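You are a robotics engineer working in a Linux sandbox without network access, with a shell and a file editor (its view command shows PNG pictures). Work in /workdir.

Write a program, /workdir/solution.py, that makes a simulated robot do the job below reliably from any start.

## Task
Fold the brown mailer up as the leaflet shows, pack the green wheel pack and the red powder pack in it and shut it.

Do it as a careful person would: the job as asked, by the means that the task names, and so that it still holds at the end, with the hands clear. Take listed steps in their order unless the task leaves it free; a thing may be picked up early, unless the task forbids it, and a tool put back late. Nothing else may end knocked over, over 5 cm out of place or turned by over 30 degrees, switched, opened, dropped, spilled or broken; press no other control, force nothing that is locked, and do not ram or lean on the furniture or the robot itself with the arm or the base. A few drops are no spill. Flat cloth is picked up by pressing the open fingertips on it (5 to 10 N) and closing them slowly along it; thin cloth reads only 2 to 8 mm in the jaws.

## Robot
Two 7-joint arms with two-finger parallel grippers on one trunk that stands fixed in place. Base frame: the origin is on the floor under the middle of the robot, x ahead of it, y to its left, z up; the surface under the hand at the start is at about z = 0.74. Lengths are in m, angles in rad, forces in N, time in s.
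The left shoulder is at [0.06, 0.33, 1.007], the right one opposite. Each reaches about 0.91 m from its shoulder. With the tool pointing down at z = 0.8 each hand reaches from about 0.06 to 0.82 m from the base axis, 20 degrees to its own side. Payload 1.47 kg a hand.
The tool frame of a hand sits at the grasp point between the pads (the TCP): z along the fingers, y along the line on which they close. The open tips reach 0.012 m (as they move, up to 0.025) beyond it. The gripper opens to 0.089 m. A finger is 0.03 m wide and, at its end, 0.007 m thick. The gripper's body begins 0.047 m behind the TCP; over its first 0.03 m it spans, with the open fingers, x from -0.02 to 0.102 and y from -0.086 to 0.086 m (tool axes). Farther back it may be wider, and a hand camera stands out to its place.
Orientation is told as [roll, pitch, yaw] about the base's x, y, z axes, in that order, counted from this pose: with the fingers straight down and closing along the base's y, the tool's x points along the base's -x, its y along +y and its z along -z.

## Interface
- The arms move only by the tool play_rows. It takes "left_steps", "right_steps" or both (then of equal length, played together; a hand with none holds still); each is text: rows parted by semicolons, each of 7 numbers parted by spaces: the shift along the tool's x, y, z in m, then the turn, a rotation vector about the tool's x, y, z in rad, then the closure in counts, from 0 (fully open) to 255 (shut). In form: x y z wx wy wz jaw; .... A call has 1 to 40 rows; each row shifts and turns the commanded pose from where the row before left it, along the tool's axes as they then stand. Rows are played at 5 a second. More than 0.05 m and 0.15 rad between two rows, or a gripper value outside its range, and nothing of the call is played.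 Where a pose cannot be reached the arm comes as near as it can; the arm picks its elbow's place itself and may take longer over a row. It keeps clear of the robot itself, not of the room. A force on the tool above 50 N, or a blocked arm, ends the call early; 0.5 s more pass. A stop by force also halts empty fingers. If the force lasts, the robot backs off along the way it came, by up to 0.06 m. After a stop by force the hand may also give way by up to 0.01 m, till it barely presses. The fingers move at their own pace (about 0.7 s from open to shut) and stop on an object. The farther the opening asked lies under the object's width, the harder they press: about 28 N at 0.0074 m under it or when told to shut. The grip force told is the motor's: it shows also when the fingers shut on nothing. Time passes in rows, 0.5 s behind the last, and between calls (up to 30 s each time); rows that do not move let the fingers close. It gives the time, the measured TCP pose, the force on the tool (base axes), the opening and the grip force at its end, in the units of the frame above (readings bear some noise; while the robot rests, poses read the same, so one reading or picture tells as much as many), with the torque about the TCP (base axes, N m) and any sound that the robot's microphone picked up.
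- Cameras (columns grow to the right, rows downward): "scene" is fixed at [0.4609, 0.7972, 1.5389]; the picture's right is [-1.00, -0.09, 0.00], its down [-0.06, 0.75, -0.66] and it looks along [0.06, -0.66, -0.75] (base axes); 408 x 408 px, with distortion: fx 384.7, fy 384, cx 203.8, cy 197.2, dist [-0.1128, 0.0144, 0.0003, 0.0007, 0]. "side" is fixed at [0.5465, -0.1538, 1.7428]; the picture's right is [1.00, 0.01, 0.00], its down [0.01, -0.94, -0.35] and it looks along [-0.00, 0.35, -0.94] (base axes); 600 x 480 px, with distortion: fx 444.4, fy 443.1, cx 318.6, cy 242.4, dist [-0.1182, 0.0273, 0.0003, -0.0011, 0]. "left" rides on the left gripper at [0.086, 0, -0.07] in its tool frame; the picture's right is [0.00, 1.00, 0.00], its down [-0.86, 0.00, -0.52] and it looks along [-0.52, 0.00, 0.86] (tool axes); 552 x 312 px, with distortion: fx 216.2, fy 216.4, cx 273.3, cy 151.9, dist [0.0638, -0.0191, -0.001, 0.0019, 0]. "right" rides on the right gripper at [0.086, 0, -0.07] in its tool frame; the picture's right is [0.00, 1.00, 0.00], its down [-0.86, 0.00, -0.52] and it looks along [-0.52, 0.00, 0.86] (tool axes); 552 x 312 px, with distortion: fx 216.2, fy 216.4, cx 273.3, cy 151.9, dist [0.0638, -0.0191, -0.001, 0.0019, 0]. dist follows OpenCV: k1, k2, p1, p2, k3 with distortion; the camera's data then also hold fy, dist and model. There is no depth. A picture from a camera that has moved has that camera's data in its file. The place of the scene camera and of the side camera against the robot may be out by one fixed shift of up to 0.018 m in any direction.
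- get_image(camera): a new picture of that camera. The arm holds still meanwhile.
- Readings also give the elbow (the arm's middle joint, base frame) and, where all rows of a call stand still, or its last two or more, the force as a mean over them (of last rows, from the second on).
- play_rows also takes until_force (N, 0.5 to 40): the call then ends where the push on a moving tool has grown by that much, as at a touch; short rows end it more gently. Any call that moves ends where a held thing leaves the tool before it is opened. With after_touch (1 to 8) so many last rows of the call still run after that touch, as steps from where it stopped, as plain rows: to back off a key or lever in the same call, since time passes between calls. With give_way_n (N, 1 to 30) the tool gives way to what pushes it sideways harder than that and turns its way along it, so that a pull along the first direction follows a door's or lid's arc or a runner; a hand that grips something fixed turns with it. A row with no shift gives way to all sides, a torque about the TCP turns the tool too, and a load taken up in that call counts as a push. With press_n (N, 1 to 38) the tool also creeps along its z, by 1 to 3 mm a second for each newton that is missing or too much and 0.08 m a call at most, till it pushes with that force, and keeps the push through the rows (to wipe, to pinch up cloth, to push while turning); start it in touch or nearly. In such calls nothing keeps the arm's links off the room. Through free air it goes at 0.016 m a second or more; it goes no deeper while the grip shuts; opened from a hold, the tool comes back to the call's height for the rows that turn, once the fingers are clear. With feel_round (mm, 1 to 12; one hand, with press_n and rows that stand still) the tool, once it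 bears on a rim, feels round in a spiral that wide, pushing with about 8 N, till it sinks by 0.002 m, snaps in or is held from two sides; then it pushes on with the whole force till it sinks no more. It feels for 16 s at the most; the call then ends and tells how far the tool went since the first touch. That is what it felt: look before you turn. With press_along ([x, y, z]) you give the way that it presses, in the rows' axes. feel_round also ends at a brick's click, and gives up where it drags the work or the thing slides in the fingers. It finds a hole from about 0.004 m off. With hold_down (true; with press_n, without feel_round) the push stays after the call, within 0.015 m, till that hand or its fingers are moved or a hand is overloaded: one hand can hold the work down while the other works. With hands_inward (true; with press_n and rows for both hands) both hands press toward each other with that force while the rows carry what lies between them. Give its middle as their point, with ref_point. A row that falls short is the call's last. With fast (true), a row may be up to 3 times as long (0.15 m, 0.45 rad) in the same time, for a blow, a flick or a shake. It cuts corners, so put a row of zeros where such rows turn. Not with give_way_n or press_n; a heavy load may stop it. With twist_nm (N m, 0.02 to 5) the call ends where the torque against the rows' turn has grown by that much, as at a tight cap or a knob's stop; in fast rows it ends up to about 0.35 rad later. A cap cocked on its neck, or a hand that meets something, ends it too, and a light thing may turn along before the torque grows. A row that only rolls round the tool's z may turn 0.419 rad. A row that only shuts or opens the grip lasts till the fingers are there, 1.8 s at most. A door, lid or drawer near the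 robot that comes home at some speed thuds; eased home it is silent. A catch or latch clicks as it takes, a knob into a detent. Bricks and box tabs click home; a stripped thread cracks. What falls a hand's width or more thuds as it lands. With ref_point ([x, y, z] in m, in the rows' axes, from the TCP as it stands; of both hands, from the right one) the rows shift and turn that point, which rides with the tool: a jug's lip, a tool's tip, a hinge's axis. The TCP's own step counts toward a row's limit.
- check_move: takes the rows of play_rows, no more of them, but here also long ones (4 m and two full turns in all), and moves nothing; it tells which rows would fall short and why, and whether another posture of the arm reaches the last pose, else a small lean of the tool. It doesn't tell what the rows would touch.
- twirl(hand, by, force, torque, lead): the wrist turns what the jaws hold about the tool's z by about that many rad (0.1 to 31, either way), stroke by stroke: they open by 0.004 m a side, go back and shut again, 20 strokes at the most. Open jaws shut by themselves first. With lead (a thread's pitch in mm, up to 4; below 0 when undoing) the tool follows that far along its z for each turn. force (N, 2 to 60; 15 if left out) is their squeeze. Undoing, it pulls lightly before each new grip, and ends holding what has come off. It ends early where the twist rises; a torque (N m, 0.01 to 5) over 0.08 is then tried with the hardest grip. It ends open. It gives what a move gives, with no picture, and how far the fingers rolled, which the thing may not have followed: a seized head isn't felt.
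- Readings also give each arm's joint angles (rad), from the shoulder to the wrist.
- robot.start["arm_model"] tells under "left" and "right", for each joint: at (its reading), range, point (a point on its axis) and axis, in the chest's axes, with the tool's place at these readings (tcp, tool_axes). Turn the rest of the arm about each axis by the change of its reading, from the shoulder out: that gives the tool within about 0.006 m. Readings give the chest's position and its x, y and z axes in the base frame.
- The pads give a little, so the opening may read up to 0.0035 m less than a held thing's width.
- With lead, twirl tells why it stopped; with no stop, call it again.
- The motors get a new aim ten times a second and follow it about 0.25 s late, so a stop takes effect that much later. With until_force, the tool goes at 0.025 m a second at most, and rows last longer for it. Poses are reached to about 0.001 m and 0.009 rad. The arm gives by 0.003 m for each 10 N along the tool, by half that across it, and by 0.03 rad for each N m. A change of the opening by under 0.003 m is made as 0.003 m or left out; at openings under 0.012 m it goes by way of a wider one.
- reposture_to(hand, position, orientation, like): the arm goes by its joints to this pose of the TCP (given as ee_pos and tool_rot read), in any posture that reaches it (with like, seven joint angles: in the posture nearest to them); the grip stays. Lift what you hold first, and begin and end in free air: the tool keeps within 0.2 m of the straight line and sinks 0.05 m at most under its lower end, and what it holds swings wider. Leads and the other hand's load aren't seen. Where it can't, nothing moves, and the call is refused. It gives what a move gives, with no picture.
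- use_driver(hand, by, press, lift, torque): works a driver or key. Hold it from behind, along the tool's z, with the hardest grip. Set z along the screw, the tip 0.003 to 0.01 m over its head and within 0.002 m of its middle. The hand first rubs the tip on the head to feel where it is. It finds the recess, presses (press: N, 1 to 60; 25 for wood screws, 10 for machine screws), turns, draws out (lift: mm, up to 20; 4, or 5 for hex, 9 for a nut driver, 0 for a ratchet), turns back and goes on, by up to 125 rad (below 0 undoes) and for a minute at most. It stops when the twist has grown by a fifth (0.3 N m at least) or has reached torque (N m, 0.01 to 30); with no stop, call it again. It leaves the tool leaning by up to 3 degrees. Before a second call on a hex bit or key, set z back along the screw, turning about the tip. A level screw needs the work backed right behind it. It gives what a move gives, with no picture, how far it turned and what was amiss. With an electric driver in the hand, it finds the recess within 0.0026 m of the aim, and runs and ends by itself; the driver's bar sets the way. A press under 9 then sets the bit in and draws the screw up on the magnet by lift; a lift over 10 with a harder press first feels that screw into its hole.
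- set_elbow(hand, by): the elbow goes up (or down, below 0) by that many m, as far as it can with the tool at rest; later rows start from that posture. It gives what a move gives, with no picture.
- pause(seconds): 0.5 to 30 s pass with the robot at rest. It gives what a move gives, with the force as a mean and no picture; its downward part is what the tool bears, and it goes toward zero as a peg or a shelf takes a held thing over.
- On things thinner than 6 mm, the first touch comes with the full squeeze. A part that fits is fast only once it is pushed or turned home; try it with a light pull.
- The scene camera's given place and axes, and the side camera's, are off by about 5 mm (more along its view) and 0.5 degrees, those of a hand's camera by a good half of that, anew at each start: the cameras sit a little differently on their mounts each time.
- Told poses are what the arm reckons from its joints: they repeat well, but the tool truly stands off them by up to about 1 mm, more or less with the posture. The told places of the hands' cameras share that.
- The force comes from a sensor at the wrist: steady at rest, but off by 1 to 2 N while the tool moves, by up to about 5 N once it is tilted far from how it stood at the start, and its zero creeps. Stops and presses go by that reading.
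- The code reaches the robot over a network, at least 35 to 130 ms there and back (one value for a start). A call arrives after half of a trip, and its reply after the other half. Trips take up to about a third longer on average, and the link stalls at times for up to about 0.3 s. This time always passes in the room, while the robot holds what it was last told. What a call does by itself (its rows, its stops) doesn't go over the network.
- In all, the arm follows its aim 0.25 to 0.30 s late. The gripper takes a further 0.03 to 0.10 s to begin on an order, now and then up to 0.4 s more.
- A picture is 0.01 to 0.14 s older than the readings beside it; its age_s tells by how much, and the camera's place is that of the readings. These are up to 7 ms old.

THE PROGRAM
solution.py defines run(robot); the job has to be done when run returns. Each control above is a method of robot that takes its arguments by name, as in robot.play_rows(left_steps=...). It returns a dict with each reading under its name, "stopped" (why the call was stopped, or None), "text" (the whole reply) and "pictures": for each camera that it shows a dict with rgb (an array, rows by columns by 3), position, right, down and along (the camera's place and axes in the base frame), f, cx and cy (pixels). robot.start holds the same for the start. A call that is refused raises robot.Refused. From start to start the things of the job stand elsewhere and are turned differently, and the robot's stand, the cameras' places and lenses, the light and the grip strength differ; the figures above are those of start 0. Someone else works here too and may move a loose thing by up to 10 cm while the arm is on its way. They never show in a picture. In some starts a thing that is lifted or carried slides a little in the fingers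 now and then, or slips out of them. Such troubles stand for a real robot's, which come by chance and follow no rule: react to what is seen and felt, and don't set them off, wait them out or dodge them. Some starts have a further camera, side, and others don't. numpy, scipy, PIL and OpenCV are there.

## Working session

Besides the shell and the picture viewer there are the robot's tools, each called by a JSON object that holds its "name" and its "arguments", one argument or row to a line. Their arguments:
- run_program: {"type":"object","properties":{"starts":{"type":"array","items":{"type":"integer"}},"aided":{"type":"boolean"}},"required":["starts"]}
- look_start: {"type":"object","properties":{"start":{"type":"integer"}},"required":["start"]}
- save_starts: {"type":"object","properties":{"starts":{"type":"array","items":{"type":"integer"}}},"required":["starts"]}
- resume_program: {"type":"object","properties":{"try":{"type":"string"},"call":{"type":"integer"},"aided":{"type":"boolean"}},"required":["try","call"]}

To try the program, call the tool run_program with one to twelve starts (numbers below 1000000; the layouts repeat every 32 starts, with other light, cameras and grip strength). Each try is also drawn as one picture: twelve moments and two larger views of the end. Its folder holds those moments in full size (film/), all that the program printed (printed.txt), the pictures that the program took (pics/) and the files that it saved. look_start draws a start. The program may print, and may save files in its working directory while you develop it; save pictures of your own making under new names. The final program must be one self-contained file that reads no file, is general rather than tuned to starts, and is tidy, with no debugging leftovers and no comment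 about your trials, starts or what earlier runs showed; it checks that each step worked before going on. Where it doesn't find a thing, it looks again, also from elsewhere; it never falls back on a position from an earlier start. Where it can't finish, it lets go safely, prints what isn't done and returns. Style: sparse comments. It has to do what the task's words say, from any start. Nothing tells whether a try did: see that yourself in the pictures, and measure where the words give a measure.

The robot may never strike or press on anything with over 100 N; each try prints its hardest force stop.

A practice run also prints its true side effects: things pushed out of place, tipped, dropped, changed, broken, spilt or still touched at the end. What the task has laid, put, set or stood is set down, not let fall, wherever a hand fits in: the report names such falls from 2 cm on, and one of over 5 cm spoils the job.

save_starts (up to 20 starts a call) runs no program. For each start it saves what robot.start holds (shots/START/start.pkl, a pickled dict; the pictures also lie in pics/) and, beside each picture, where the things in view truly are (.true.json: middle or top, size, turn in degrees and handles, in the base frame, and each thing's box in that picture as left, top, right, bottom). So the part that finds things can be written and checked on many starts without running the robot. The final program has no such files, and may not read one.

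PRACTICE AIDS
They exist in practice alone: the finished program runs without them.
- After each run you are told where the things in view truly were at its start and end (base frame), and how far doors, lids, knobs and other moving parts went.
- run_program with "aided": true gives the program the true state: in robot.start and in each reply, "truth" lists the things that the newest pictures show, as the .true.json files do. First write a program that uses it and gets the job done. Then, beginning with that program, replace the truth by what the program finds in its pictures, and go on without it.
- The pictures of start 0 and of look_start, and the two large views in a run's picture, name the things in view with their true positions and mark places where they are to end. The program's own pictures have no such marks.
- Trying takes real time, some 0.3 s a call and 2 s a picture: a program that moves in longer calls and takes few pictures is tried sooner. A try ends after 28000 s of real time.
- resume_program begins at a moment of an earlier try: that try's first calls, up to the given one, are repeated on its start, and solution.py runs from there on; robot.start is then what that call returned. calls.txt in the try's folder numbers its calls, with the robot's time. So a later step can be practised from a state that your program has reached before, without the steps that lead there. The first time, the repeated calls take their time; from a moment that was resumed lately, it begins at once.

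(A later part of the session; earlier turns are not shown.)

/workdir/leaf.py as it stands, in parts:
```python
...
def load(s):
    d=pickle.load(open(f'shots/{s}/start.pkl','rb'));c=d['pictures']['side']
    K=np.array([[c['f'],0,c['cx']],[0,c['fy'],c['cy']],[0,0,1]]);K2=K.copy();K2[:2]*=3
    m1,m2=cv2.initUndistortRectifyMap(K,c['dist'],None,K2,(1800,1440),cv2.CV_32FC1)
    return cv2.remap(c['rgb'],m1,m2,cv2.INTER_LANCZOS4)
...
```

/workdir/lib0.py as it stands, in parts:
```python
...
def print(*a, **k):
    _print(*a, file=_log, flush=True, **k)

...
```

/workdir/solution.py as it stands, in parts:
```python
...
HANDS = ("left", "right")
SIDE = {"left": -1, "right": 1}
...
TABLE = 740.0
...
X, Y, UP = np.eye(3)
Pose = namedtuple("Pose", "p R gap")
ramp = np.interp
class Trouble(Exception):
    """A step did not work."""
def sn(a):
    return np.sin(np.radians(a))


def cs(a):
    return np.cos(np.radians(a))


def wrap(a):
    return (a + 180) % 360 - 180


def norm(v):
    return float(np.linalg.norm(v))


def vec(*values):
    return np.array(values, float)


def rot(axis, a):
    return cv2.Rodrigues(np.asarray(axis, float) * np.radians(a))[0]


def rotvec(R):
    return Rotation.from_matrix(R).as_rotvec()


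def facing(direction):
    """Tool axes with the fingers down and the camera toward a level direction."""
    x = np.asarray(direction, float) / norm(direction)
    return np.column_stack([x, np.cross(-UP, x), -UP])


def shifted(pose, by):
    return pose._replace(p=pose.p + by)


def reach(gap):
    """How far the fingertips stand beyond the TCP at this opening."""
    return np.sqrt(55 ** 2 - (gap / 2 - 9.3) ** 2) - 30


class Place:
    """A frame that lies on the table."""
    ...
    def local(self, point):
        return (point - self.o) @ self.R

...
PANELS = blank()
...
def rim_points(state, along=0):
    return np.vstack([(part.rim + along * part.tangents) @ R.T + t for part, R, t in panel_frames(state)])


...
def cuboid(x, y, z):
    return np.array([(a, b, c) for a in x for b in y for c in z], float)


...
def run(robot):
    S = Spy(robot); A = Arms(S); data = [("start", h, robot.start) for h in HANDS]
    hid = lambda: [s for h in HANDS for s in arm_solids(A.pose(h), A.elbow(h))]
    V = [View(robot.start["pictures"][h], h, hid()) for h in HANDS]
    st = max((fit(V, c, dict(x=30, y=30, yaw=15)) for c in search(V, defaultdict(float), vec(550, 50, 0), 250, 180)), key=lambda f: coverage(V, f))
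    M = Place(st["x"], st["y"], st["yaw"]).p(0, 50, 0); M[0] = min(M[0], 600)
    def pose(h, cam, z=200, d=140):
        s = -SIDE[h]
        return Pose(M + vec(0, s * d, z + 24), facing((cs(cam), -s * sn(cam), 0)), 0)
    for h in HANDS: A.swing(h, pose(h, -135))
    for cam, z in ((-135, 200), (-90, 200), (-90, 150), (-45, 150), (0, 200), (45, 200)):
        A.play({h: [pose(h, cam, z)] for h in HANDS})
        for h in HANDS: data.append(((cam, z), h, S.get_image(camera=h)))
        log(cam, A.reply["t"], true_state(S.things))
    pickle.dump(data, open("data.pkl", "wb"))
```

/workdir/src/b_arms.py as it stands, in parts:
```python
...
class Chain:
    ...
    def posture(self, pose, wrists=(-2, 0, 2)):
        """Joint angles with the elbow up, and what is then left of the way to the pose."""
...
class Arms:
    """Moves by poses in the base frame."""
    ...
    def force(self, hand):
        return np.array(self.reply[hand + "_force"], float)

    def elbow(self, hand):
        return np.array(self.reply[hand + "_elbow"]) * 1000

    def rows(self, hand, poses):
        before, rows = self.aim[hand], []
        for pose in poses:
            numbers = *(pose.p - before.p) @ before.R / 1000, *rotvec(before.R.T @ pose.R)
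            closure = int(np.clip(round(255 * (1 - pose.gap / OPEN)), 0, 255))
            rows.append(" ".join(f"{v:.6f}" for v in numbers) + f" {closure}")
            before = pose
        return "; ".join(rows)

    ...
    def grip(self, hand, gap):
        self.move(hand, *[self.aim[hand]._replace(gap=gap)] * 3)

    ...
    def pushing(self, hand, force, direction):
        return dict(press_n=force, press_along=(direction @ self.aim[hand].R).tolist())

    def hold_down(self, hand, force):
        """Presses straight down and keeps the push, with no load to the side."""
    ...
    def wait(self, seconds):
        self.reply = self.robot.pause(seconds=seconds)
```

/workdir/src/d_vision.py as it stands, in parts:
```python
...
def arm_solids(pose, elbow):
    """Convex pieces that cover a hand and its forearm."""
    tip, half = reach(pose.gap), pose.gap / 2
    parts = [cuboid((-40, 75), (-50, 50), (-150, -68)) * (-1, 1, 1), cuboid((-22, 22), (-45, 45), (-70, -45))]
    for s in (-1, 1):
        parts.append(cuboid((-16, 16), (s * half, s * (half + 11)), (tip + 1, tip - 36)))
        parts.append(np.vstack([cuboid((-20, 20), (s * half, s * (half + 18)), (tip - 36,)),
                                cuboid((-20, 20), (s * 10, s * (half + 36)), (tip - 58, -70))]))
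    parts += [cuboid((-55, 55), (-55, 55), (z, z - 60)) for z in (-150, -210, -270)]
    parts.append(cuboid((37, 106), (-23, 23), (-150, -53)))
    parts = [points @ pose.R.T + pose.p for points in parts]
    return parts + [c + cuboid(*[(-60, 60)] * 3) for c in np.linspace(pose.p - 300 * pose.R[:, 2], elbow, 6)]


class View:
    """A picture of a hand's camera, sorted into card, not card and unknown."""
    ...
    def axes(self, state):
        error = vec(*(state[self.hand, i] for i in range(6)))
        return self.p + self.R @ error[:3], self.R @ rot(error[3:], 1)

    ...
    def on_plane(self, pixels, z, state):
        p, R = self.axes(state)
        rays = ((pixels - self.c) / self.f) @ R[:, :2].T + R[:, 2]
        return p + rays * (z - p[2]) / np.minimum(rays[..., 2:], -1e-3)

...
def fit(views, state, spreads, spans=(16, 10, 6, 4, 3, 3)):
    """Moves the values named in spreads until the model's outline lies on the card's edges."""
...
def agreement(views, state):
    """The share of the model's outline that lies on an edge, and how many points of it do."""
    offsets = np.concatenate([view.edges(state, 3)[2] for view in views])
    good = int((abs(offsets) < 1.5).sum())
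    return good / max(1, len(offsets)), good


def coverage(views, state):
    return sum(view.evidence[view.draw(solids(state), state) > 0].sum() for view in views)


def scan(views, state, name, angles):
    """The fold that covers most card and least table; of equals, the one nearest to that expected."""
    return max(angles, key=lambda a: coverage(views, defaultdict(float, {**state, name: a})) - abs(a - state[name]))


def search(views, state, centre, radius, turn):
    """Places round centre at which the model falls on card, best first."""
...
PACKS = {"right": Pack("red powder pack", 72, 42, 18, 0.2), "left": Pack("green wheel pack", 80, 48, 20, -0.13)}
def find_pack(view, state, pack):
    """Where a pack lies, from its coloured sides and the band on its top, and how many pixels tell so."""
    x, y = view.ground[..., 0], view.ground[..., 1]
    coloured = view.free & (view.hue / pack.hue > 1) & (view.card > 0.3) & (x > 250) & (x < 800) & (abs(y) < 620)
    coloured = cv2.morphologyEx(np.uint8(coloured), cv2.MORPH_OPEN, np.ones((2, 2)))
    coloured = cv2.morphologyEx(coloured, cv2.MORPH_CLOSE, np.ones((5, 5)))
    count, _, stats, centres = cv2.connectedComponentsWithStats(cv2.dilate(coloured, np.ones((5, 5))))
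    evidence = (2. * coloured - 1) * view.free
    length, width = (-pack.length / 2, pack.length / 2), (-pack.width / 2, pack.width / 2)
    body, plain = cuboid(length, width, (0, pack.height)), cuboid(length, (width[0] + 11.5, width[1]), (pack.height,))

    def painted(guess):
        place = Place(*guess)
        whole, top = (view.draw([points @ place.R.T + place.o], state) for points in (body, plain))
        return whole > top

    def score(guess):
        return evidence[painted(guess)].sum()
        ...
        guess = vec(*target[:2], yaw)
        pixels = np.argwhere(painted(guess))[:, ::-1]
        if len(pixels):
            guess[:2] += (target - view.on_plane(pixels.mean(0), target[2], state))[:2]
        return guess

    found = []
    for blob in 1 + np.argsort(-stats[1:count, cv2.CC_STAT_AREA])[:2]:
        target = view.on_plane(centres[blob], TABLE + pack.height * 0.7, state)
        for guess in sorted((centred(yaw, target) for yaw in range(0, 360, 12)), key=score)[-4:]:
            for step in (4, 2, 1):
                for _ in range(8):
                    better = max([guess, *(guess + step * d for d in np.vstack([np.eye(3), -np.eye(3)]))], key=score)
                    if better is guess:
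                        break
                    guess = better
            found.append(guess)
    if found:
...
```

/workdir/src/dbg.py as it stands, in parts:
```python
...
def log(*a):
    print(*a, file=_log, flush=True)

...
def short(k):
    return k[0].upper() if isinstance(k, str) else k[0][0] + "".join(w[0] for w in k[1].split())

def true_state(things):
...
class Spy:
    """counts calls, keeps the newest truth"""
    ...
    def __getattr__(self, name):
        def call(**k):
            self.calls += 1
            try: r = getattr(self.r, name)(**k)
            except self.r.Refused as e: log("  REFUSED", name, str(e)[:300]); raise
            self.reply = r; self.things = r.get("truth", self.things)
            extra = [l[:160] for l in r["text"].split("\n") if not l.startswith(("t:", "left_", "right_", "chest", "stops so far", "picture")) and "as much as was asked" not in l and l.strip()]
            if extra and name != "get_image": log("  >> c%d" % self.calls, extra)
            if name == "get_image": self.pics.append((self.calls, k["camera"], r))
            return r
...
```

View /workdir/v/m.png

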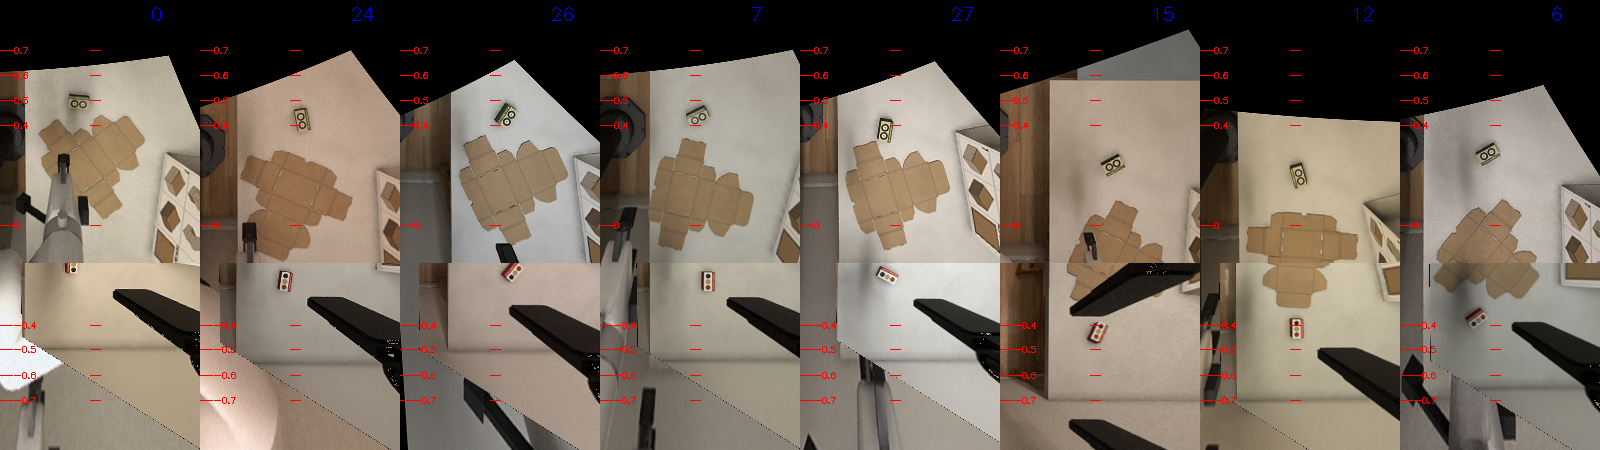

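```bash
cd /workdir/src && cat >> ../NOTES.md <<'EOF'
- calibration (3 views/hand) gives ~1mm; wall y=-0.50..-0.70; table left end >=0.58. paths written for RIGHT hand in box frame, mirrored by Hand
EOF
python3 - <<'EOF'
s=open('d_vision.py').read()
a=s.index("    coloured = cv2.morphologyEx(coloured, cv2.MORPH_CLOSE"); b=s.index("    evidence = (2. *")
s=s[:a]+"""    coloured = cv2.morphologyEx(coloured, cv2.MORPH_CLOSE, np.ones((5, 5)))
    count, _, stats, centres = cv2.connectedComponentsWithStats(coloured)
    height = TABLE + 0.7 * pack.height
    spots = np.argwhere(coloured)[:, ::-1]
"""+s[b:]
s=s.replace("""        target = view.on_plane(centres[blob], TABLE + pack.height * 0.7, state)
""","""        apart = view.on_plane(spots, height, state) - view.on_plane(centres[blob], height, state)
        near = np.linalg.norm(apart, axis=1) < pack.length
        target = view.on_plane(spots[near].mean(0) if near.any() else centres[blob], height, state)
""")
s=s.replace("""    parts = [cuboid((-40, 75), (-50, 50), (-150, -68)) * (-1, 1, 1), cuboid((-22, 22), (-45, 45), (-70, -45))]""","""    parts = [cuboid((-75, 40), (-50, 50), (-150, -68))]""")
s=s.replace("""cuboid((-20, 20), (s * 10, s * (half + 36)), (tip - 58, -70))]))""","""cuboid((-20, 20), (s * half / 2, s * (half + 28)), (tip - 61,))]))
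        parts.append(cuboid((-20, 20), (0, s * (half + 36)), (tip - 66, -70)))""")
open('d_vision.py','w').write(s)
EOF
cat > e_paths.py <<'EOF'


# ---------------------------------------------------------------- paths
# They are told for the right hand in the mailer's frame; the left hand mirrors them.

def tool(camera, out=0, forward=0):
    """Tool axes. The camera stands behind (0), inside (90), in front (180) or outside (-90); the wrist leans."""
    return rot(X, forward) @ rot(Y, out) @ facing((-sn(camera), cs(camera), 0))


def tip(point, R, gap=0, offset=(0, 0, 0)):
    """The pose that puts the middle of the fingertips, or a point offset from it, at point."""
    return Pose(vec(*point) - R @ (vec(*offset) + (0, 0, reach(gap))), R, gap)


def tip_of(pose, offset=(0, 0, 0)):
    return pose.p + pose.R @ (vec(*offset) + (0, 0, reach(pose.gap)))


def steps(*marks):
    """Values from mark to mark: first, step, next mark, step, ..., last."""
    spans = zip(marks[::2], marks[1::2], marks[2::2])
    return [v for a, step, b in spans for v in np.arange(a, b - step / 100, step)] + [marks[-1]]


REST = tip((130, -20, 190), tool(-90, 4))
ASIDE = (270, -20, 170)

Hold = namedtuple("Hold", "point R gap force")
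HOLD_MIDDLE = Hold((5, 15, 3), tool(-90, 18, -5), 0, 22)
HOLD_FLAP = Hold((170, 0, 3), tool(-90, 10), 64, 20)
HOLD_FLOOR = Hold((35, 0, 3), tool(-90, 6), 0, 20)
HOLD_WALL = Hold((87, -8, 65), tool(-90, 8, 3), 0, 18)
HOLD_TRAY = Hold((94, 0, 63), tool(-90, 22), 0, 22)


def pad(outward, point, lean, roll=0, yaw=0, along=0, up=0):
    """The outer finger's pad of the open hand at a panel's edge, which faces outward."""
    edge = np.cross(UP, outward)
    R = rot(UP, -yaw) @ rot(edge, lean) @ rot(outward, -roll) @ facing(edge)
    return tip(point, R, 50, (-along, 25, -up))


def pry_path(outward, edge, length, top):
    """One corner of the pad lifts the edge by friction, then the other corner gets under it."""
    def arc(z):
        return z * UP - outward * (length - np.sqrt(length ** 2 - z ** 2))

    way = [pad(outward, edge + arc(z), ramp(z, [2, 13], [6, 16]), ramp(z, [2, 13], [0, 18]), 5, 14)
           for z in steps(1.3, 1.3, 13)]
    way += [pad(outward, edge + arc(13), 16, 18, yaw, 14) for yaw in (3.3, 1.5)]
    low = tip_of(way[-1], (14, 25, -6)) - arc(9)
    way += [pad(outward, low + arc(9), 16, 18, yaw, -14, 6) for yaw in (-0.7, -3)]
    return way + [pad(outward, low + arc(z), ramp(z, [9, 20], [16, 30]), ramp(z, [12, top], [18, 6]), -3, -14, 6)
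                  for z in np.arange(10.4, top + 0.1, 1.45)]


def on_panel(crease, outward, angle, distance):
    """A point of the outer face of a panel that is folded up by angle."""
    return (outward * (crease + distance * cs(angle) + 1.5 * sn(angle))
            + UP * (1.5 + distance * sn(angle) - 1.5 * cs(angle)))


def front_pose(angle):
    across = X * ramp(angle, [30, 90], [43, 58])
    if angle <= 60:
        return pad(-Y, across + on_panel(54, -Y, angle, 62.7), 30, up=ramp(angle, [30, 45], [6, 9]))
    return pad(-Y, across + on_panel(54, -Y, angle, 53.7), 30)


def flap_pose(angle):
    if angle <= 60:
        return pad(X, on_panel(83.3, X, angle, 130), 30, up=ramp(angle, [15, 40], [6, 13]))
    return pad(X, on_panel(83.3, X, angle, 117), 30)


WING_NORMAL = vec(0.34, 0.94, 0) / norm((0.34, 0.94))
WING_CORNER = (-15, -5.5, 0)
WING_EDGE = vec(78.7, 212.9, 0.6)


def wing_tool(yaw, back=0, roll=0):
    return rot(UP, yaw) @ rot(np.cross(UP, WING_NORMAL), back) @ rot(WING_NORMAL, roll) @ facing(WING_NORMAL)


def wing_edge_pose(edge, wall, lid, R, below=0, into=0):
    """A fingertip's corner at the wing's far edge, with the back wall and the lid folded by these angles."""
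    x, y, z = edge
    return tip((x, 54 + 63 * cs(wall) + (y - 117) * cs(wall + lid) - into,
                z + 63 * sn(wall) + (y - 117) * sn(wall + lid) - below), R, 0, WING_CORNER)


def back_pose(edge, wall, lid, below=None, into=None):
    angle = wall + lid
    R = wing_tool(ramp(angle, [30, 70], [-4, 15]), ramp(angle, [40, 90], [15, 5]), 32)
    return wing_edge_pose(edge, wall, lid, R, ramp(angle, [50, 90], [0, 8]) if below is None else below,
                          ramp(angle, [16, 30], [0.7, 0]) if into is None else into)


def behind(point, normal, R):
    """The shut fingers' inner edge pushing on a face with that normal."""
    return tip(point, R, 0, (-15, -6 * np.clip(4 * normal @ R[:, 1], -1, 1), 0))


def ear_pose(end, wall, angle, clear=0):
    """end is 1 for the back ear and -1 for the front ear; wall is the fold of the wall that it hangs on."""
    if end > 0:
        R = tool(-90, ramp(angle, [30, 100], [35, 18]), ramp(angle, [10, 55], [0, 15]))
    else:
        R = tool(-90, 18, ramp(angle, [60, 120], [0, -6]))
    upward, inward = vec(0, end * cs(wall), sn(wall)), vec(0, -end * sn(wall), cs(wall))
    along, normal = X * cs(angle) + inward * sn(angle), X * sn(angle) - inward * cs(angle)
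    return behind(vec(80, end * 54, 1.5) + upward * ramp(angle, [30, 100], [24 + 2 * end, 17])
                  + along * ramp(angle, [60, 100, 140], [34, 36, 38]) + normal * (1.5 + clear), normal, R)


def lead(x, z, out, gap, yaw=0):
    """The inner finger's pad at the side wall, the other finger outside it."""
    return tip((x, -12, z), tool(180 + yaw, out, 7), gap, (0, gap / 2, 0))


def upright_pose(angle):
    return lead(92.3 + 132 * cs(angle), ramp(angle, [30, 60, 80, 90], [56, 104, 114, 113]), 8, 66,
                ramp(angle, [40, 80], [-22, 0]))


def roll_pose(angle):
    """The inner finger rolls the inner wall over the outer one, which the other finger backs."""
    distance = ramp(angle, [0, 60, 90, 135, 158, 180], [42, 52, 55, 53, 58, 51])
    x = 83.3 - 6.7 * sn(angle / 2) - distance * sn(angle) + 1.5 * cs(angle) + ramp(angle, [80, 100], [6, 0])
    z = (64.5 + 6.7 * cs(angle / 2) + distance * cs(angle) + 1.5 * sn(angle)
         + ramp(angle, [0, 60, 120, 180], [0, 2, 2, 0]))
    gap = ramp(angle, [90, 150, 160, 180], [4, 6, 5, -1]) + 86 - x if angle >= 90 else 66
    return lead(x, z, ramp(angle, [105, 155, 160, 180], [9, -7, -7, 3]), gap)


def span(z, gap, y=0):
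    """A fingertip on the top edge of each ear."""
    return tip((83, y, z), tool(-90), gap)


PACK_LEAN = 15


def put_pose(pack, x, z, gap):
    point = x, ramp(z, [15, 60, 100], [3, -3, -15]), z
    return tip(point, tool(180, 0, PACK_LEAN), pack.width)._replace(gap=gap)


def pinch_pose(z, gap, y=-54):
    return tip((32, y, z), tool(-90, 18))._replace(gap=gap)


def wing_pose(angle, clear=0):
    R = tool(-90, ramp(angle, [30, 100], [25, 15]), ramp(angle, [10, 55, 110, 156], [0, 14, 14, 25]))
    along, normal = vec(cs(angle), -sn(angle), 0), vec(sn(angle), cs(angle), 0)
    crease = vec(72, ramp(angle, [0, 24, 90, 150], [56, 50, 53, 60]), 114)
    return behind(crease + 42 * along + normal * (1.5 + clear), normal, R)


def on_lid(ajar, distance):
    """(y, z) of a point on the outside of the lid, which stands ajar by that angle."""
    return vec(54 - distance * cs(ajar) + 1.5 * sn(ajar), 64.5 + distance * sn(ajar) + 1.5 * cs(ajar))


def on_tuck(ajar, fold, distance):
    a = ajar - fold
    return vec(54 - 105 * cs(ajar) - distance * cs(a) + 1.5 * sn(a), 64.5 + 105 * sn(ajar) + distance * sn(a) + 1.5 * cs(a))


def heel(point, lean=0):
    """The back edge of the shut fingertips at (y, z)."""
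    return tip((8, *point), tool(0, 8, lean), 0, (15, 0, 0))


def tuck_edge_pose(fold):
    ajar = ramp(fold, [44, 64, 78, 88, 98, 115, 132], [3, 11, 20, 30, 39, 44, 48])
    return heel(on_tuck(ajar, fold, 57) - (0, 10), ramp(fold, [90, 132], [0, 10]))


def astride(front, back):
    """One fingertip at each of two points (y, z)."""
    d = back - front
    return tip((5, *front), tool(-90, 18, np.degrees(np.arctan2(d[1], d[0]))), norm(d), (15, norm(d) / 2, 0))


def squeeze_pose(ajar, fold):
    return astride(on_tuck(ajar, fold, 34), on_lid(ajar, 70))


def shut_pose(ajar):
    return astride(on_lid(ajar, 70) + (-66, ramp(ajar, [0, 24], [4, -12])), on_lid(ajar, 70))
EOF
cat > f_job.py <<'EOF'


# ---------------------------------------------------------------- the job

WORK = Place(480, 0, -90)
CLOSING = Place(570, 0, -90)
SHOULDERS = {"left": vec(60, 330), "right": vec(60, -330)}
NOOKS = [((130, -55.3), (-130, 55.3)), ((-130, -55.3), (130, 55.3)), ((-130, -55.3), (72, 215)), ((130, -55.3), (-72, 215))]
PLACE_KEYS = ("x", "y", "yaw")


def plan_stroke(start, goal):
    """Two nooks of the blank's outline for the fingertips, and the share of the way that they can take it."""
    options = []
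    for nooks in NOOKS + [pair[::-1] for pair in NOOKS]:
        for share in (1, 0.8, 0.6, 0.4):
            room = 300
            for s in np.linspace(0, share, 6):
                left, right = (start.toward(goal, s).p(*(nook + 12 * np.sign(nook)), 0)[:2] for nook in nooks)
                room = min(room, left[1] - right[1] - 170, 700 - norm(left - SHOULDERS["left"]),
                           700 - norm(right - SHOULDERS["right"]))
            if room > 0:
                options.append((share + room / 1000, nooks, share))
    if not options:
        raise Trouble("the blank lies out of reach")
    return max(options)[1:]


class Hand:
    """One hand, moved by poses in the mailer's frame as the right hand sees it."""

    def __init__(self, job, name):
        self.job, self.arms, self.name, self.holding = job, job.arms, name, None
        self.mirror, self.flip = np.diag([SIDE[name], 1., 1.]), np.diag([1., SIDE[name], 1.])

    def direction(self, v):
        return self.job.box.R @ self.mirror @ v

    def world(self, pose):
        return Pose(self.job.box.o + self.direction(pose.p), self.direction(pose.R) @ self.flip, pose.gap)

    def pose(self):
        now, box = self.arms.pose(self.name), self.job.box
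        return Pose(self.mirror @ box.local(now.p), self.mirror @ box.R.T @ now.R @ self.flip, self.arms.aim[self.name].gap)

    def opening(self):
        return self.arms.pose(self.name).gap

    def move(self, *poses, **options):
        return self.arms.move(self.name, *map(self.world, poses), **options)

    def push(self, poses, force, direction):
        self.move(*poses, **self.arms.pushing(self.name, force, self.direction(direction)))

    def shift(self, *by):
        self.arms.shift(self.name, self.direction(vec(*by)))

    def swing(self, pose, wrists=(-2, 0, 2)):
        self.arms.swing(self.name, self.world(pose), wrists)

    def touch(self, depth, force=2.5):
        return self.arms.touch(self.name, depth, force)

    def find_table(self, offset):
        """From 5 mm above, the height at which that point of the tips meets the table, if it lies under them."""
        return tip_of(self.pose(), offset)[2] if self.touch(8) else 0.7

    def rest(self):
        """Goes up and to where its camera overlooks the mailer."""
        self.holding = None
        now = self.pose()
        if norm(now.p - REST.p) < 15 and now.R[:, 0] @ REST.R[:, 0] > 0.99:
            return
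        raised = shifted(now, UP * max(0, 170 - tip_of(now)[2]))
        if abs(self.arms.wrist(self.name) - 1.5) < 1.6 and norm(rotvec(now.R.T @ REST.R)) < 2:
            self.move(raised, REST)
        else:
            self.move(raised, tip(ASIDE, now.R))
            self.swing(tip(ASIDE, REST.R))
            self.move(REST)

    def hold(self, hold):
        if self.holding is hold:
            return
        self.rest()
        x, y, z = hold.point
        self.swing(tip((x / 2 + 45, y, 150), hold.R))
        self.move(*(tip((x, y, height), hold.R, hold.gap) for height in (max(100, z + 30), z + 11)))
        self.arms.hold_down(self.name, hold.force)
        self.holding = hold


class Job:
    def __init__(self, robot):
        self.robot, self.arms = robot, Arms(robot)
        self.left, self.right = self.hands = [Hand(self, name) for name in HANDS]
        self.state, self.colours, self.packs = defaultdict(float), {}, {}

    @property
    def box(self):
        return Place(*(self.state[k] for k in PLACE_KEYS))

    def other(self, hand):
        return self.left if hand is self.right else self.right

    # Looking

    def view(self, name):
        picture = self.robot.get_image(camera=name)["pictures"][name]
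        hidden = [part for h in HANDS for part in arm_solids(self.arms.pose(h), self.arms.elbow(h))]
        view = View(picture, name, hidden, self.colours.get(name))
        self.colours[name] = view.table_colour
        return view

    def refined(self, views, state, changed):
        state = state.copy()
        for name, angles in changed.items():
            state[name] = scan(views, state, name, angles)
        folds = {name: 10 if name in changed else 3 for name in PANELS if state[name] > 5 or name in changed}
        return fit(views, state, {"x": 10, "y": 10, "yaw": 4, **folds})

    def look(self, *hands, changed=None):
        """Brings the mailer's place and folds up to date. changed gives the angles that a fold may now have."""
        hands, changed = hands or [hand for hand in self.hands if not hand.holding], changed or {}
        views = [self.view(hand.name) for hand in hands]
        state = self.refined(views, self.state, changed)
        share, count = agreement(views, state)
        if share < 0.6 or count < 30:
            places = search(views, self.state, vec(*(self.state[k] for k in PLACE_KEYS)), 130, 45)
            state = max([state] + [self.refined(views, s, changed) for s in places], key=lambda s: agreement(views, s)[1])
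            share, count = agreement(views, state)
        if share < 0.4 or count < 20:
            raise Trouble("the mailer is not seen")
        self.state = state
        return views

    def check(self, name, low, high=200):
        if not low <= self.state[name] <= high:
            raise Trouble(f"the {name if isinstance(name, str) else ' '.join(name)} stands at {self.state[name]:.0f} degrees")

    def overlook(self, middle, camera, height):
        """Poses for both hands beside a point of the table."""
        return {h: tip(middle + (0, -140 * s, height), facing((cs(camera), s * sn(camera), 0))) for h, s in SIDE.items()}

    def survey(self):
        """Finds the blank, and from several sides of it how the cameras sit on the hands."""
        middle = vec(540, 40, TABLE)
        for name in sorted(HANDS, key=lambda h: self.arms.pose(h).p[1] * SIDE[h]):
            self.arms.swing(name, self.overlook(middle, -135, 230)[name])
        for offset in (0, 150, -150):
            self.arms.play({h: [pose] for h, pose in self.overlook(middle + offset * Y, -135, 230).items()})
            views = [self.view(h) for h in HANDS]
            found = [fit(views, s, dict(x=30, y=30, yaw=15)) for s in search(views, self.state, vec(560, 50, 0), 280, 180)]
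            self.state = max(found, key=lambda s: coverage(views, s))
            if coverage(views, self.state) > 0.8 * sum((view.evidence > 0).sum() for view in views) > 4000:
                break
        else:
            raise Trouble("the blank is not seen")
        middle = np.clip(self.box.p(0, 50, 0), (480, -100, 0), (590, 150, TABLE))
        for camera, height in ((-90, 170), (-35, 170), (30, 200)):
            self.arms.play({h: [pose] for h, pose in self.overlook(middle, camera, height).items()})
            views += [self.view(h) for h in HANDS]
        mounts = {(h, i): 3 if i < 3 else 0.35 for h in HANDS for i in range(6)}
        self.state = fit(views, self.state, {"x": 30, "y": 30, "yaw": 10, **mounts}, (16, 10, 6, 4, 3, 3, 2, 2))
        if agreement(views, self.state)[0] < 0.7:
            raise Trouble("the pictures of the blank do not agree")
        for name, pack in PACKS.items():
            self.packs[name] = max((find_pack(v, self.state, pack) for v in views if v.hand == name), key=lambda f: f[1])[0]

    # Setting out

    def locate_pack(self, name):
        """Looks for the hand's pack from above: where it was last, then all over its side of the table."""
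        s, last = -SIDE[name], self.packs[name]
        spots = [(560, s * y, TABLE) for y in (330, 200, 400, 60)]
        for x, y, z in ([last.o] if last else []) + spots:
            self.arms.swing(name, tip((np.clip(x + 20, 400, 660), y, z + 180), facing(-X)))
            self.packs[name] = find_pack(self.view(name), self.state, PACKS[name])[0]
            if self.packs[name]:
                return
        raise Trouble(f"the {PACKS[name].name} is not seen")

    def room(self, point, places):
        """How far a point of the table is from the blank, wherever of these places it lies."""
        rim = rim_points(defaultdict(float))[::4] * (1, 1, 0)
        return min(np.linalg.norm(rim - place.local(point) * (1, 1, 0), axis=1).min() for place in places)

    def clear_table(self):
        """Moves the packs out of the blank's way."""
        way = [self.box.toward(WORK, s) for s in np.linspace(0, 1, 16)]
        for name in HANDS:
            if not self.packs[name]:
                self.locate_pack(name)
            spot = self.packs[name].o
            if self.room(spot, way[1:]) < 62 or self.room(spot, [WORK]) < 85:
                spots = [vec(x, -SIDE[name] * y, TABLE) for x in range(470, 700, 20) for y in range(240, 460, 20)]
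                self.take_pack(name)
                self.park_pack(name, min(spots, key=lambda p: norm(p - spot) + 20 * max(0, 95 - self.room(p, way))))

    def place_blank(self):
        """Cages the blank between two fingertips and slides it to where both hands can work on it."""
        for _ in range(5):
            for hand in self.hands:
                hand.holding = None
            self.look_over()
            start = self.box
            if norm(start.o - WORK.o) < 8 and abs(wrap(start.yaw - WORK.yaw)) < 3:
                return
            nooks, share = plan_stroke(start, WORK)
            nooks, turn = dict(zip(HANDS, nooks)), 90 * round(wrap(-start.toward(WORK, share / 2).yaw) / 90)

            def seat(name, place, clear, z):
                point = nooks[name] + np.sign(nooks[name]) * (abs(rot(UP, turn)[:2, :2]) @ (15, 6) + clear)
                return tip(place.p(*point, z), place.R @ facing((cs(turn), sn(turn), 0)))

            for name in sorted(HANDS, key=lambda h: (seat(h, start, 0, 0).p - self.arms.aim[h].p)[1] * SIDE[h]):
                self.arms.swing(name, seat(name, start, 6, 120))
            self.look()
            if norm(self.box.o - start.o) > 10:
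                continue
            start, level = self.box, {}
            self.arms.play({h: [seat(h, start, 6, 60), seat(h, start, 6, 6)] for h in HANDS})
            for name in HANDS:
                felt = self.arms.touch(name, 9)
                level[name] = min(1.2, tip_of(self.arms.aim[name])[2] - TABLE) if felt else 0.7
            self.arms.play({h: [seat(h, start.toward(WORK, s), 1, level[h]) for s in np.linspace(0, share, 25)] for h in HANDS})
            end = start.toward(WORK, share)
            self.arms.play({h: [seat(h, end, 6, level[h] + 1), seat(h, end, 6, 150)] for h in HANDS})
            self.state.update(x=end.o[0], y=end.o[1], yaw=end.yaw)
        raise Trouble("the blank does not come to its place")

    def look_over(self):
        middle = np.clip(self.box.p(0, 30, 0), (480, -100, 0), (590, 150, TABLE))
        poses = self.overlook(middle, -90, 190)
        for name in sorted(HANDS, key=lambda h: (poses[h].p - self.arms.aim[h].p)[1] * SIDE[h]):
            self.arms.swing(name, poses[name])
        self.look()

    # Folding the tray

    def pry(self, hand, outward, edge, length, top, force):
        """Lifts a panel's edge off the table and gets the pad under it."""
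        corner = (-14, 25, 0)
        hand.move(*(pad(outward, edge + 5 * outward + z * UP, 6, 0, 5, 14) for z in (60, 5)))
        edge = edge + outward / 2 + hand.find_table(corner) * UP
        hand.push([pad(outward, edge, 6, 0, 5, 14)] * 5, 0.8 * force, -outward)
        way = pry_path(outward, tip_of(hand.pose(), corner), length, top)
        hand.push(way[:18], force, -outward)
        crept = hand.pose().p - way[17].p
        hand.push([shifted(pose, crept) for pose in way[18:]], 0.7 * force, -outward * cs(10) - UP * sn(10))

    def raise_front(self):
        hand = self.right
        self.left.hold(HOLD_MIDDLE)
        hand.rest()
        self.look()
        hand.swing(pad(-Y, (40, -125, 110), 6))
        self.pry(hand, -Y, vec(28, -116.7, 0), 66, 28, 5.5)
        self.look(hand, changed={"front": range(0, 46, 3)})
        self.check("front", 14)
        hand.move(*map(front_pose, steps(30, 3, 60, 6, 126, 5, 131, 3.4, 141)))
        self.arms.wait(20)
        hand.move(*map(front_pose, steps(135, -10, 75)), pad(-Y, (58, -85, 100), 15))
        hand.rest()
        self.state["front"] = 81
        self.look(changed={"front": range(0, 111, 5)})
        self.check("front", 70)

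    def lift_back(self):
        """Lifts the lid by its wing's far edge until the back wall stays well off the table."""
        hand, R = self.right, wing_tool(10)
        self.left.hold(HOLD_MIDDLE)
        hand.rest()
        self.look()
        hand.swing(tip((130, 180, 120), R))
        hand.move(*(tip((79.7, 218, z), R, 0, WING_CORNER) for z in (60, 5)))

        def push(poses, angle):
            hand.push(poses, 3.5, -WING_NORMAL * cs(angle) - UP * sn(angle))

        level = hand.find_table(WING_CORNER)
        push([tip((78, 213, level), R, 0, WING_CORNER)] * 6, 0)
        edge = vec(*tip_of(hand.pose(), WING_CORNER)[:2], level)
        for folds in (steps(0.5, 0.5, 4), steps(4.5, 0.5, 8)):
            push([wing_edge_pose(edge, a, a, wing_tool(10, ramp(a, [3, 8], [0, 15]), ramp(a, [1, 8], [0, 32])), 0, 1)
                  for a in folds], 1.5 * folds[3])
        push([wing_edge_pose(edge, 8, 8, wing_tool(yaw, 15, 32), 0, 1.3) for yaw in (7, 4, 1, -2, -4)], 10)
        hand.move(*(back_pose(edge, a, ramp(a, [8, 25], [8, 17])) for a in steps(9, 1, 20, 2, 44, 4, 48, 3, 66)))
        hand.move(*(back_pose(edge, a, 10, 8, -3) for a in steps(66, -6, 18)))
        self.left.rest()
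        self.state["back"] = 30
        self.look(self.left, changed={"back": range(0, 61, 3), "lid": range(-8, 21, 4)})
        self.check("back", 15)

    def raise_back(self):
        hand = self.right
        self.lift_back()
        self.left.hold(HOLD_FLAP)
        hand.move(*(back_pose(WING_EDGE, a, 14, 8, 0) for a in steps(18, 3, 60, 4, 128)))
        self.arms.wait(20)
        hand.move(*(back_pose(WING_EDGE, a, 10, 8, 0) for a in steps(128, -8, 56)))
        hand.move(*(tip((190, y, 150), hand.pose().R) for y in (130, -60)))
        hand.rest()
        self.state["back"] = 77
        self.look(changed={"back": range(0, 111, 5), "lid": range(-8, 21, 4)})
        self.check("back", 66)

    def fold_ears(self, hand):
        hand.rest()
        self.other(hand).hold(HOLD_FLOOR)
        for end, wall in ((1, "back"), (-1, "front")):
            self.look()
            name, fold = (hand.name, wall + " ear"), np.clip(self.state[wall], 72, 88)
            start = ear_pose(end, fold, 0, 14)
            hand.swing(shifted(start, (60, 0, 110)))
            hand.move(shifted(start, (60, 0, 60)), start, *(ear_pose(end, fold, a) for a in steps(0, 6, 144)))
            self.arms.wait(10)
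            hand.move(*(ear_pose(end, fold, a) for a in steps(134, -12, 74)))
            hand.shift(50, 0, 60)
            hand.rest()
            self.state[name] = 85
            self.look(changed={name: range(0, 101, 10)})
            self.check(name, 55)

    def raise_flap(self, hand):
        name = hand.name, "outer"
        hand.rest()
        self.look()
        hand.swing(pad(X, (225, 0, 130), 6))
        self.pry(hand, X, vec(214.3, -14, 0), 125, 30, 4)
        self.look(hand, changed={name: range(0, 25, 2)})
        self.check(name, 6)
        hand.move(*map(flap_pose, steps(15, 2, 45, 3, 93)))
        hand.move(pad(X, (130, 0, 105), 30), pad(X, (200, 0, 110), 20), pad(X, (250, 0, 150), 10))
        hand.rest()
        self.state[name] = 50
        self.look(changed={name: range(0, 91, 5)})
        self.check(name, 30)

    def hold_ears(self, hand):
        """Draws the ears' tops together, which stands both long walls upright, and holds the tray down by them."""
        hand.move(span(130, 76), span(72, 76))
        if not hand.touch(14, 3):
            raise Trouble("the ears are not felt")
        top = tip_of(hand.pose())[2]
        hand.move(*(span(top - ramp(gap, [44, 76], [7.5, 2]), gap) for gap in steps(72, -4, 44) for _ in range(2)))
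        hand.move(*[span(top - 7.5, 50, -3)] * 3)
        self.arms.move(hand.name, *[self.arms.aim[hand.name]] * 7, press_n=16, hold_down=True)
        hand.holding = "ears"
        self.state.update(front=90, back=86)

    def roll_wall(self, hand):
        """Rolls the inner wall over the ears and presses its tabs into the floor's slots."""
        hand.move(tip(ASIDE, REST.R))
        hand.swing(lead(225, 150, 8, 66, -22), wrists=(-2.5,))
        hand.move(lead(225, 56, 8, 66, -22), *map(upright_pose, steps(30, 4, 90)))
        hand.move(*map(roll_pose, steps(5, 5, 180)))
        hand.move(*[lead(78, 14, 3, 4)] * 3)
        hand.move(*[lead(78, 13, 0, 4)] * 3)
        thickness = hand.opening()
        hand.move(*[lead(62, 14, 0, 36)] * 3)
        hand.move(lead(62, 80, 0, 36), lead(80, 80, 0, 0), lead(80, 80, 0, 0), lead(80, 73, 0, 0))
        hand.touch(14, 18)
        hand.rest()
        self.state.update({(hand.name, "outer"): 90, (hand.name, "top"): 80, (hand.name, "inner"): 100, "front": 88, "back": 88})
        self.look(changed={(hand.name, "outer"): range(0, 91, 10)})
        if thickness > 14:
            raise Trouble(f"the {hand.name} inner wall is not home")
        self.check((hand.name, "outer"), 80)

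    def fold_right_side(self):
        self.left.hold(HOLD_FLOOR)
        self.raise_flap(self.right)
        self.left.rest()
        self.look()
        self.hold_ears(self.left)
        self.look()
        self.roll_wall(self.right)

    def fold_left_side(self):
        self.left.rest()
        self.look()
        self.right.hold(HOLD_WALL)
        self.raise_flap(self.left)
        self.roll_wall(self.left)
        self.right.rest()

    # Packing

    def grasp_pose(self, name, yaw, z, gap, place=None):
        toward = vec(cs(yaw), sn(yaw), 0)
        R = rot(np.cross(UP, toward), PACK_LEAN) @ facing(toward)
        return tip((place or self.packs[name]).o + z * UP, R, PACKS[name].width)._replace(gap=gap)

    def grasp_yaw(self, name):
        """Of the two ways to take a pack across, the one in reach that keeps the camera clear of mailer and wall."""
        def room(yaw):
            pose = self.grasp_pose(name, yaw, 7, 0)
            camera = pose.p + pose.R @ (104, 0, -60)
            return (min(120, np.linalg.norm(rim_points(self.state) - camera, axis=1).min(), camera[1] + 560)
                    - 20 * self.arms.chains[name].posture(shifted(pose, 110 * UP))[1] - 10 * cs(yaw))

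        return max((self.packs[name].yaw + turn for turn in (0, 180)), key=room)

    def take_pack(self, name):
        pack = PACKS[name]
        self.locate_pack(name)
        for _ in range(4):
            expected, yaw = self.packs[name], self.grasp_yaw(name)
            self.arms.swing(name, self.grasp_pose(name, yaw, 130, 80))
            self.arms.move(name, self.grasp_pose(name, yaw, 55, 80))
            seen = self.packs[name] = find_pack(self.view(name), self.state, pack)[0]
            if seen and norm(seen.o - expected.o) < 15 and abs(wrap(seen.yaw - expected.yaw)) < 15:
                yaw += wrap(seen.yaw - expected.yaw)
                self.arms.move(name, self.grasp_pose(name, yaw, 35, 80), self.grasp_pose(name, yaw, 7, 80))
                self.arms.grip(name, 0)
                if abs(self.arms.pose(name).gap - pack.width) < 4:
                    return
                self.arms.grip(name, 80)
            self.arms.shift(name, 100 * UP)
            self.locate_pack(name)
        raise Trouble(f"the {pack.name} cannot be gripped")

    def set_down(self, name):
        """Lowers the held pack the last way and lets go of it."""
        self.arms.touch(name, 14)
        held = abs(self.arms.pose(name).gap - PACKS[name].width) < 4
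        self.arms.grip(name, PACKS[name].width + 7)
        return held

    def park_pack(self, name, spot):
        start = self.arms.aim[name]
        self.arms.move(name, shifted(start, 15 * UP), shifted(start, spot - self.packs[name].o + 15 * UP), step=20)
        self.arms.shift(name, -8 * UP)
        held = self.set_down(name)
        self.arms.shift(name, 130 * UP)
        self.packs[name] = Place(*spot[:2], self.packs[name].yaw)
        if not held:
            raise Trouble(f"the {PACKS[name].name} slipped")

    def put_pack(self, hand):
        name, pack = hand.name, PACKS[hand.name]
        self.take_pack(name)
        self.arms.shift(name, 100 * UP)
        hand.swing(put_pose(pack, 280, 110, 0), wrists=(-2.5,))
        self.look(self.other(hand))
        hand.move(put_pose(pack, 17, 100, 0))
        hand.move(put_pose(pack, 17, 70, 0), put_pose(pack, 17, 20, 0), step=15)
        held = self.set_down(name)
        hand.move(put_pose(pack, 17, 100, pack.width + 7))
        if not held:
            raise Trouble(f"the {pack.name} slipped")

    def pack_red(self):
        hand, R = self.right, tool(180, 0, PACK_LEAN)
        self.put_pack(hand)
        hand.move(*[tip((-16, 4, 90), R)] * 3, tip((-16, 4, 11), R))
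        hand.move(tip((6, 4, 11), R), step=3)
        hand.move(tip((0, 4, 11), R), tip((0, 4, 60), R), tip((0, -15, 100), R))
        hand.rest()

    def pack_green(self):
        self.put_pack(self.left)
        self.left.rest()

    # Closing

    def pinch(self, hand):
        """Holds the tray by its front wall."""
        above = pinch_pose(100, 24, -85)
        hand.move(shifted(above, (110, 0, 40)), above, pinch_pose(85, 24), pinch_pose(48, 24), *[pinch_pose(48, 0)] * 4)
        hand.holding = "front"
        if not 1 < hand.opening() < 6:
            raise Trouble("the front wall is not gripped")

    def unpinch(self, hand):
        above = pinch_pose(100, 20, -85)
        hand.move(*[pinch_pose(48, 20)] * 3, pinch_pose(85, 20), above, shifted(above, (130, 0, 20)))
        hand.rest()

    def fold_wing(self, hand):
        holder, start, name = self.other(hand), wing_pose(0, 14), (hand.name, "wing")
        self.look()
        self.pinch(holder)
        self.look()
        hand.move(shifted(start, (90, -50, 50)), shifted(start, (60, 0, 30)), start, *map(wing_pose, steps(0, 6, 156)))
        self.arms.wait(10)
        hand.move(*map(wing_pose, steps(146, -12, 74)))
        hand.shift(60, 0, 10)
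        hand.shift(10, -90, 10)
        hand.rest()
        self.state[name] = 92
        self.look(changed={name: range(0, 111, 10)})
        self.check(name, 60)
        self.unpinch(holder)

    def place_tray(self):
        hand = self.right
        self.look()
        self.pinch(hand)
        self.look()
        start, way = self.box, []
        for share in np.linspace(0, 1, 10):
            place = start.toward(CLOSING, share)
            self.state.update(x=place.o[0], y=place.o[1], yaw=place.yaw)
            way.append(hand.world(pinch_pose(48, 0)))
        self.arms.move(hand.name, *way)
        self.unpinch(hand)
        self.left.rest()

    def gently(self, hand, poses):
        if hand.move(*poses, until_force=12):
            raise Trouble("the lid met something")

    def fold_tuck(self):
        """Lays the lid down, bends the tuck over the front wall and drives it on by its edge."""
        hand = self.left
        self.look()
        self.right.hold(HOLD_TRAY)
        self.look()
        lid = [heel(on_tuck(a, 3, ramp(a, [0, 40], [54, 40])) + (30, 0)) for a in steps(96, -4, 5)]
        hand.move(*(shifted(lid[0], by) for by in ((190, -120, 0), (150, 10, 10), (0, 10, 10))))
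        self.gently(hand, lid)
        self.gently(hand, [heel((-91, 66)), heel((-93, 21))])
        self.gently(hand, map(tuck_edge_pose, steps(44, 4, 64, 2, 110, 4, 114, 3, 132)))
        self.arms.wait(8)
        self.gently(hand, [heel(point, 5) for point in ((-50, 78), (-75, 85), (-100, 95), (-105, 165))])
        hand.rest()
        self.state.update(lid=46, tuck=73)
        self.look(changed={"lid": range(0, 91, 5), "tuck": range(0, 111, 5)})
        self.check("tuck", 55)

    def shut_lid(self):
        """Squeezes the tuck toward the lid, lowers it behind the front wall and presses the lid home."""
        hand, start = self.left, squeeze_pose(38, 58)
        hand.move(shifted(start, 55 * UP))
        self.gently(hand, [start] + [squeeze_pose(38, fold) for fold in steps(62, 4, 122) for _ in range(2)])
        self.gently(hand, [squeeze_pose(ajar, 122) for ajar in steps(36, -2, 24)])
        self.gently(hand, [squeeze_pose(24, fold) for fold in steps(112, -10, 82) for _ in range(2)])
        hand.move(*map(shut_pose, steps(24, -2, -2)), until_force=12)
        for hand in self.hands:
            hand.rest()
        self.state.update(lid=91, tuck=88)
        self.look(changed={"lid": range(0, 96, 5)})
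        self.check("lid", 85)

    def plan(self):
        return [("find the blank", self.survey),
                ("clear the packs away", self.clear_table),
                ("place the blank", self.place_blank),
                ("raise the front wall", self.raise_front),
                ("raise the back wall", self.raise_back),
                ("fold the left ears", lambda: self.fold_ears(self.left)),
                ("fold the right ears", lambda: self.fold_ears(self.right)),
                ("roll the right side", self.fold_right_side),
                ("roll the left side", self.fold_left_side),
                ("pack the red powder pack", self.pack_red),
                ("pack the green wheel pack", self.pack_green),
                ("fold the right wing", lambda: self.fold_wing(self.right)),
                ("fold the left wing", lambda: self.fold_wing(self.left)),
                ("place the tray", self.place_tray),
                ("fold the tuck", self.fold_tuck),
                ("shut the lid", self.shut_lid)]
EOF
python3 - <<'EOF'
s=open('b_arms.py').read()
s=s.replace("""    def rows(self""","""    def wrist(self, hand):
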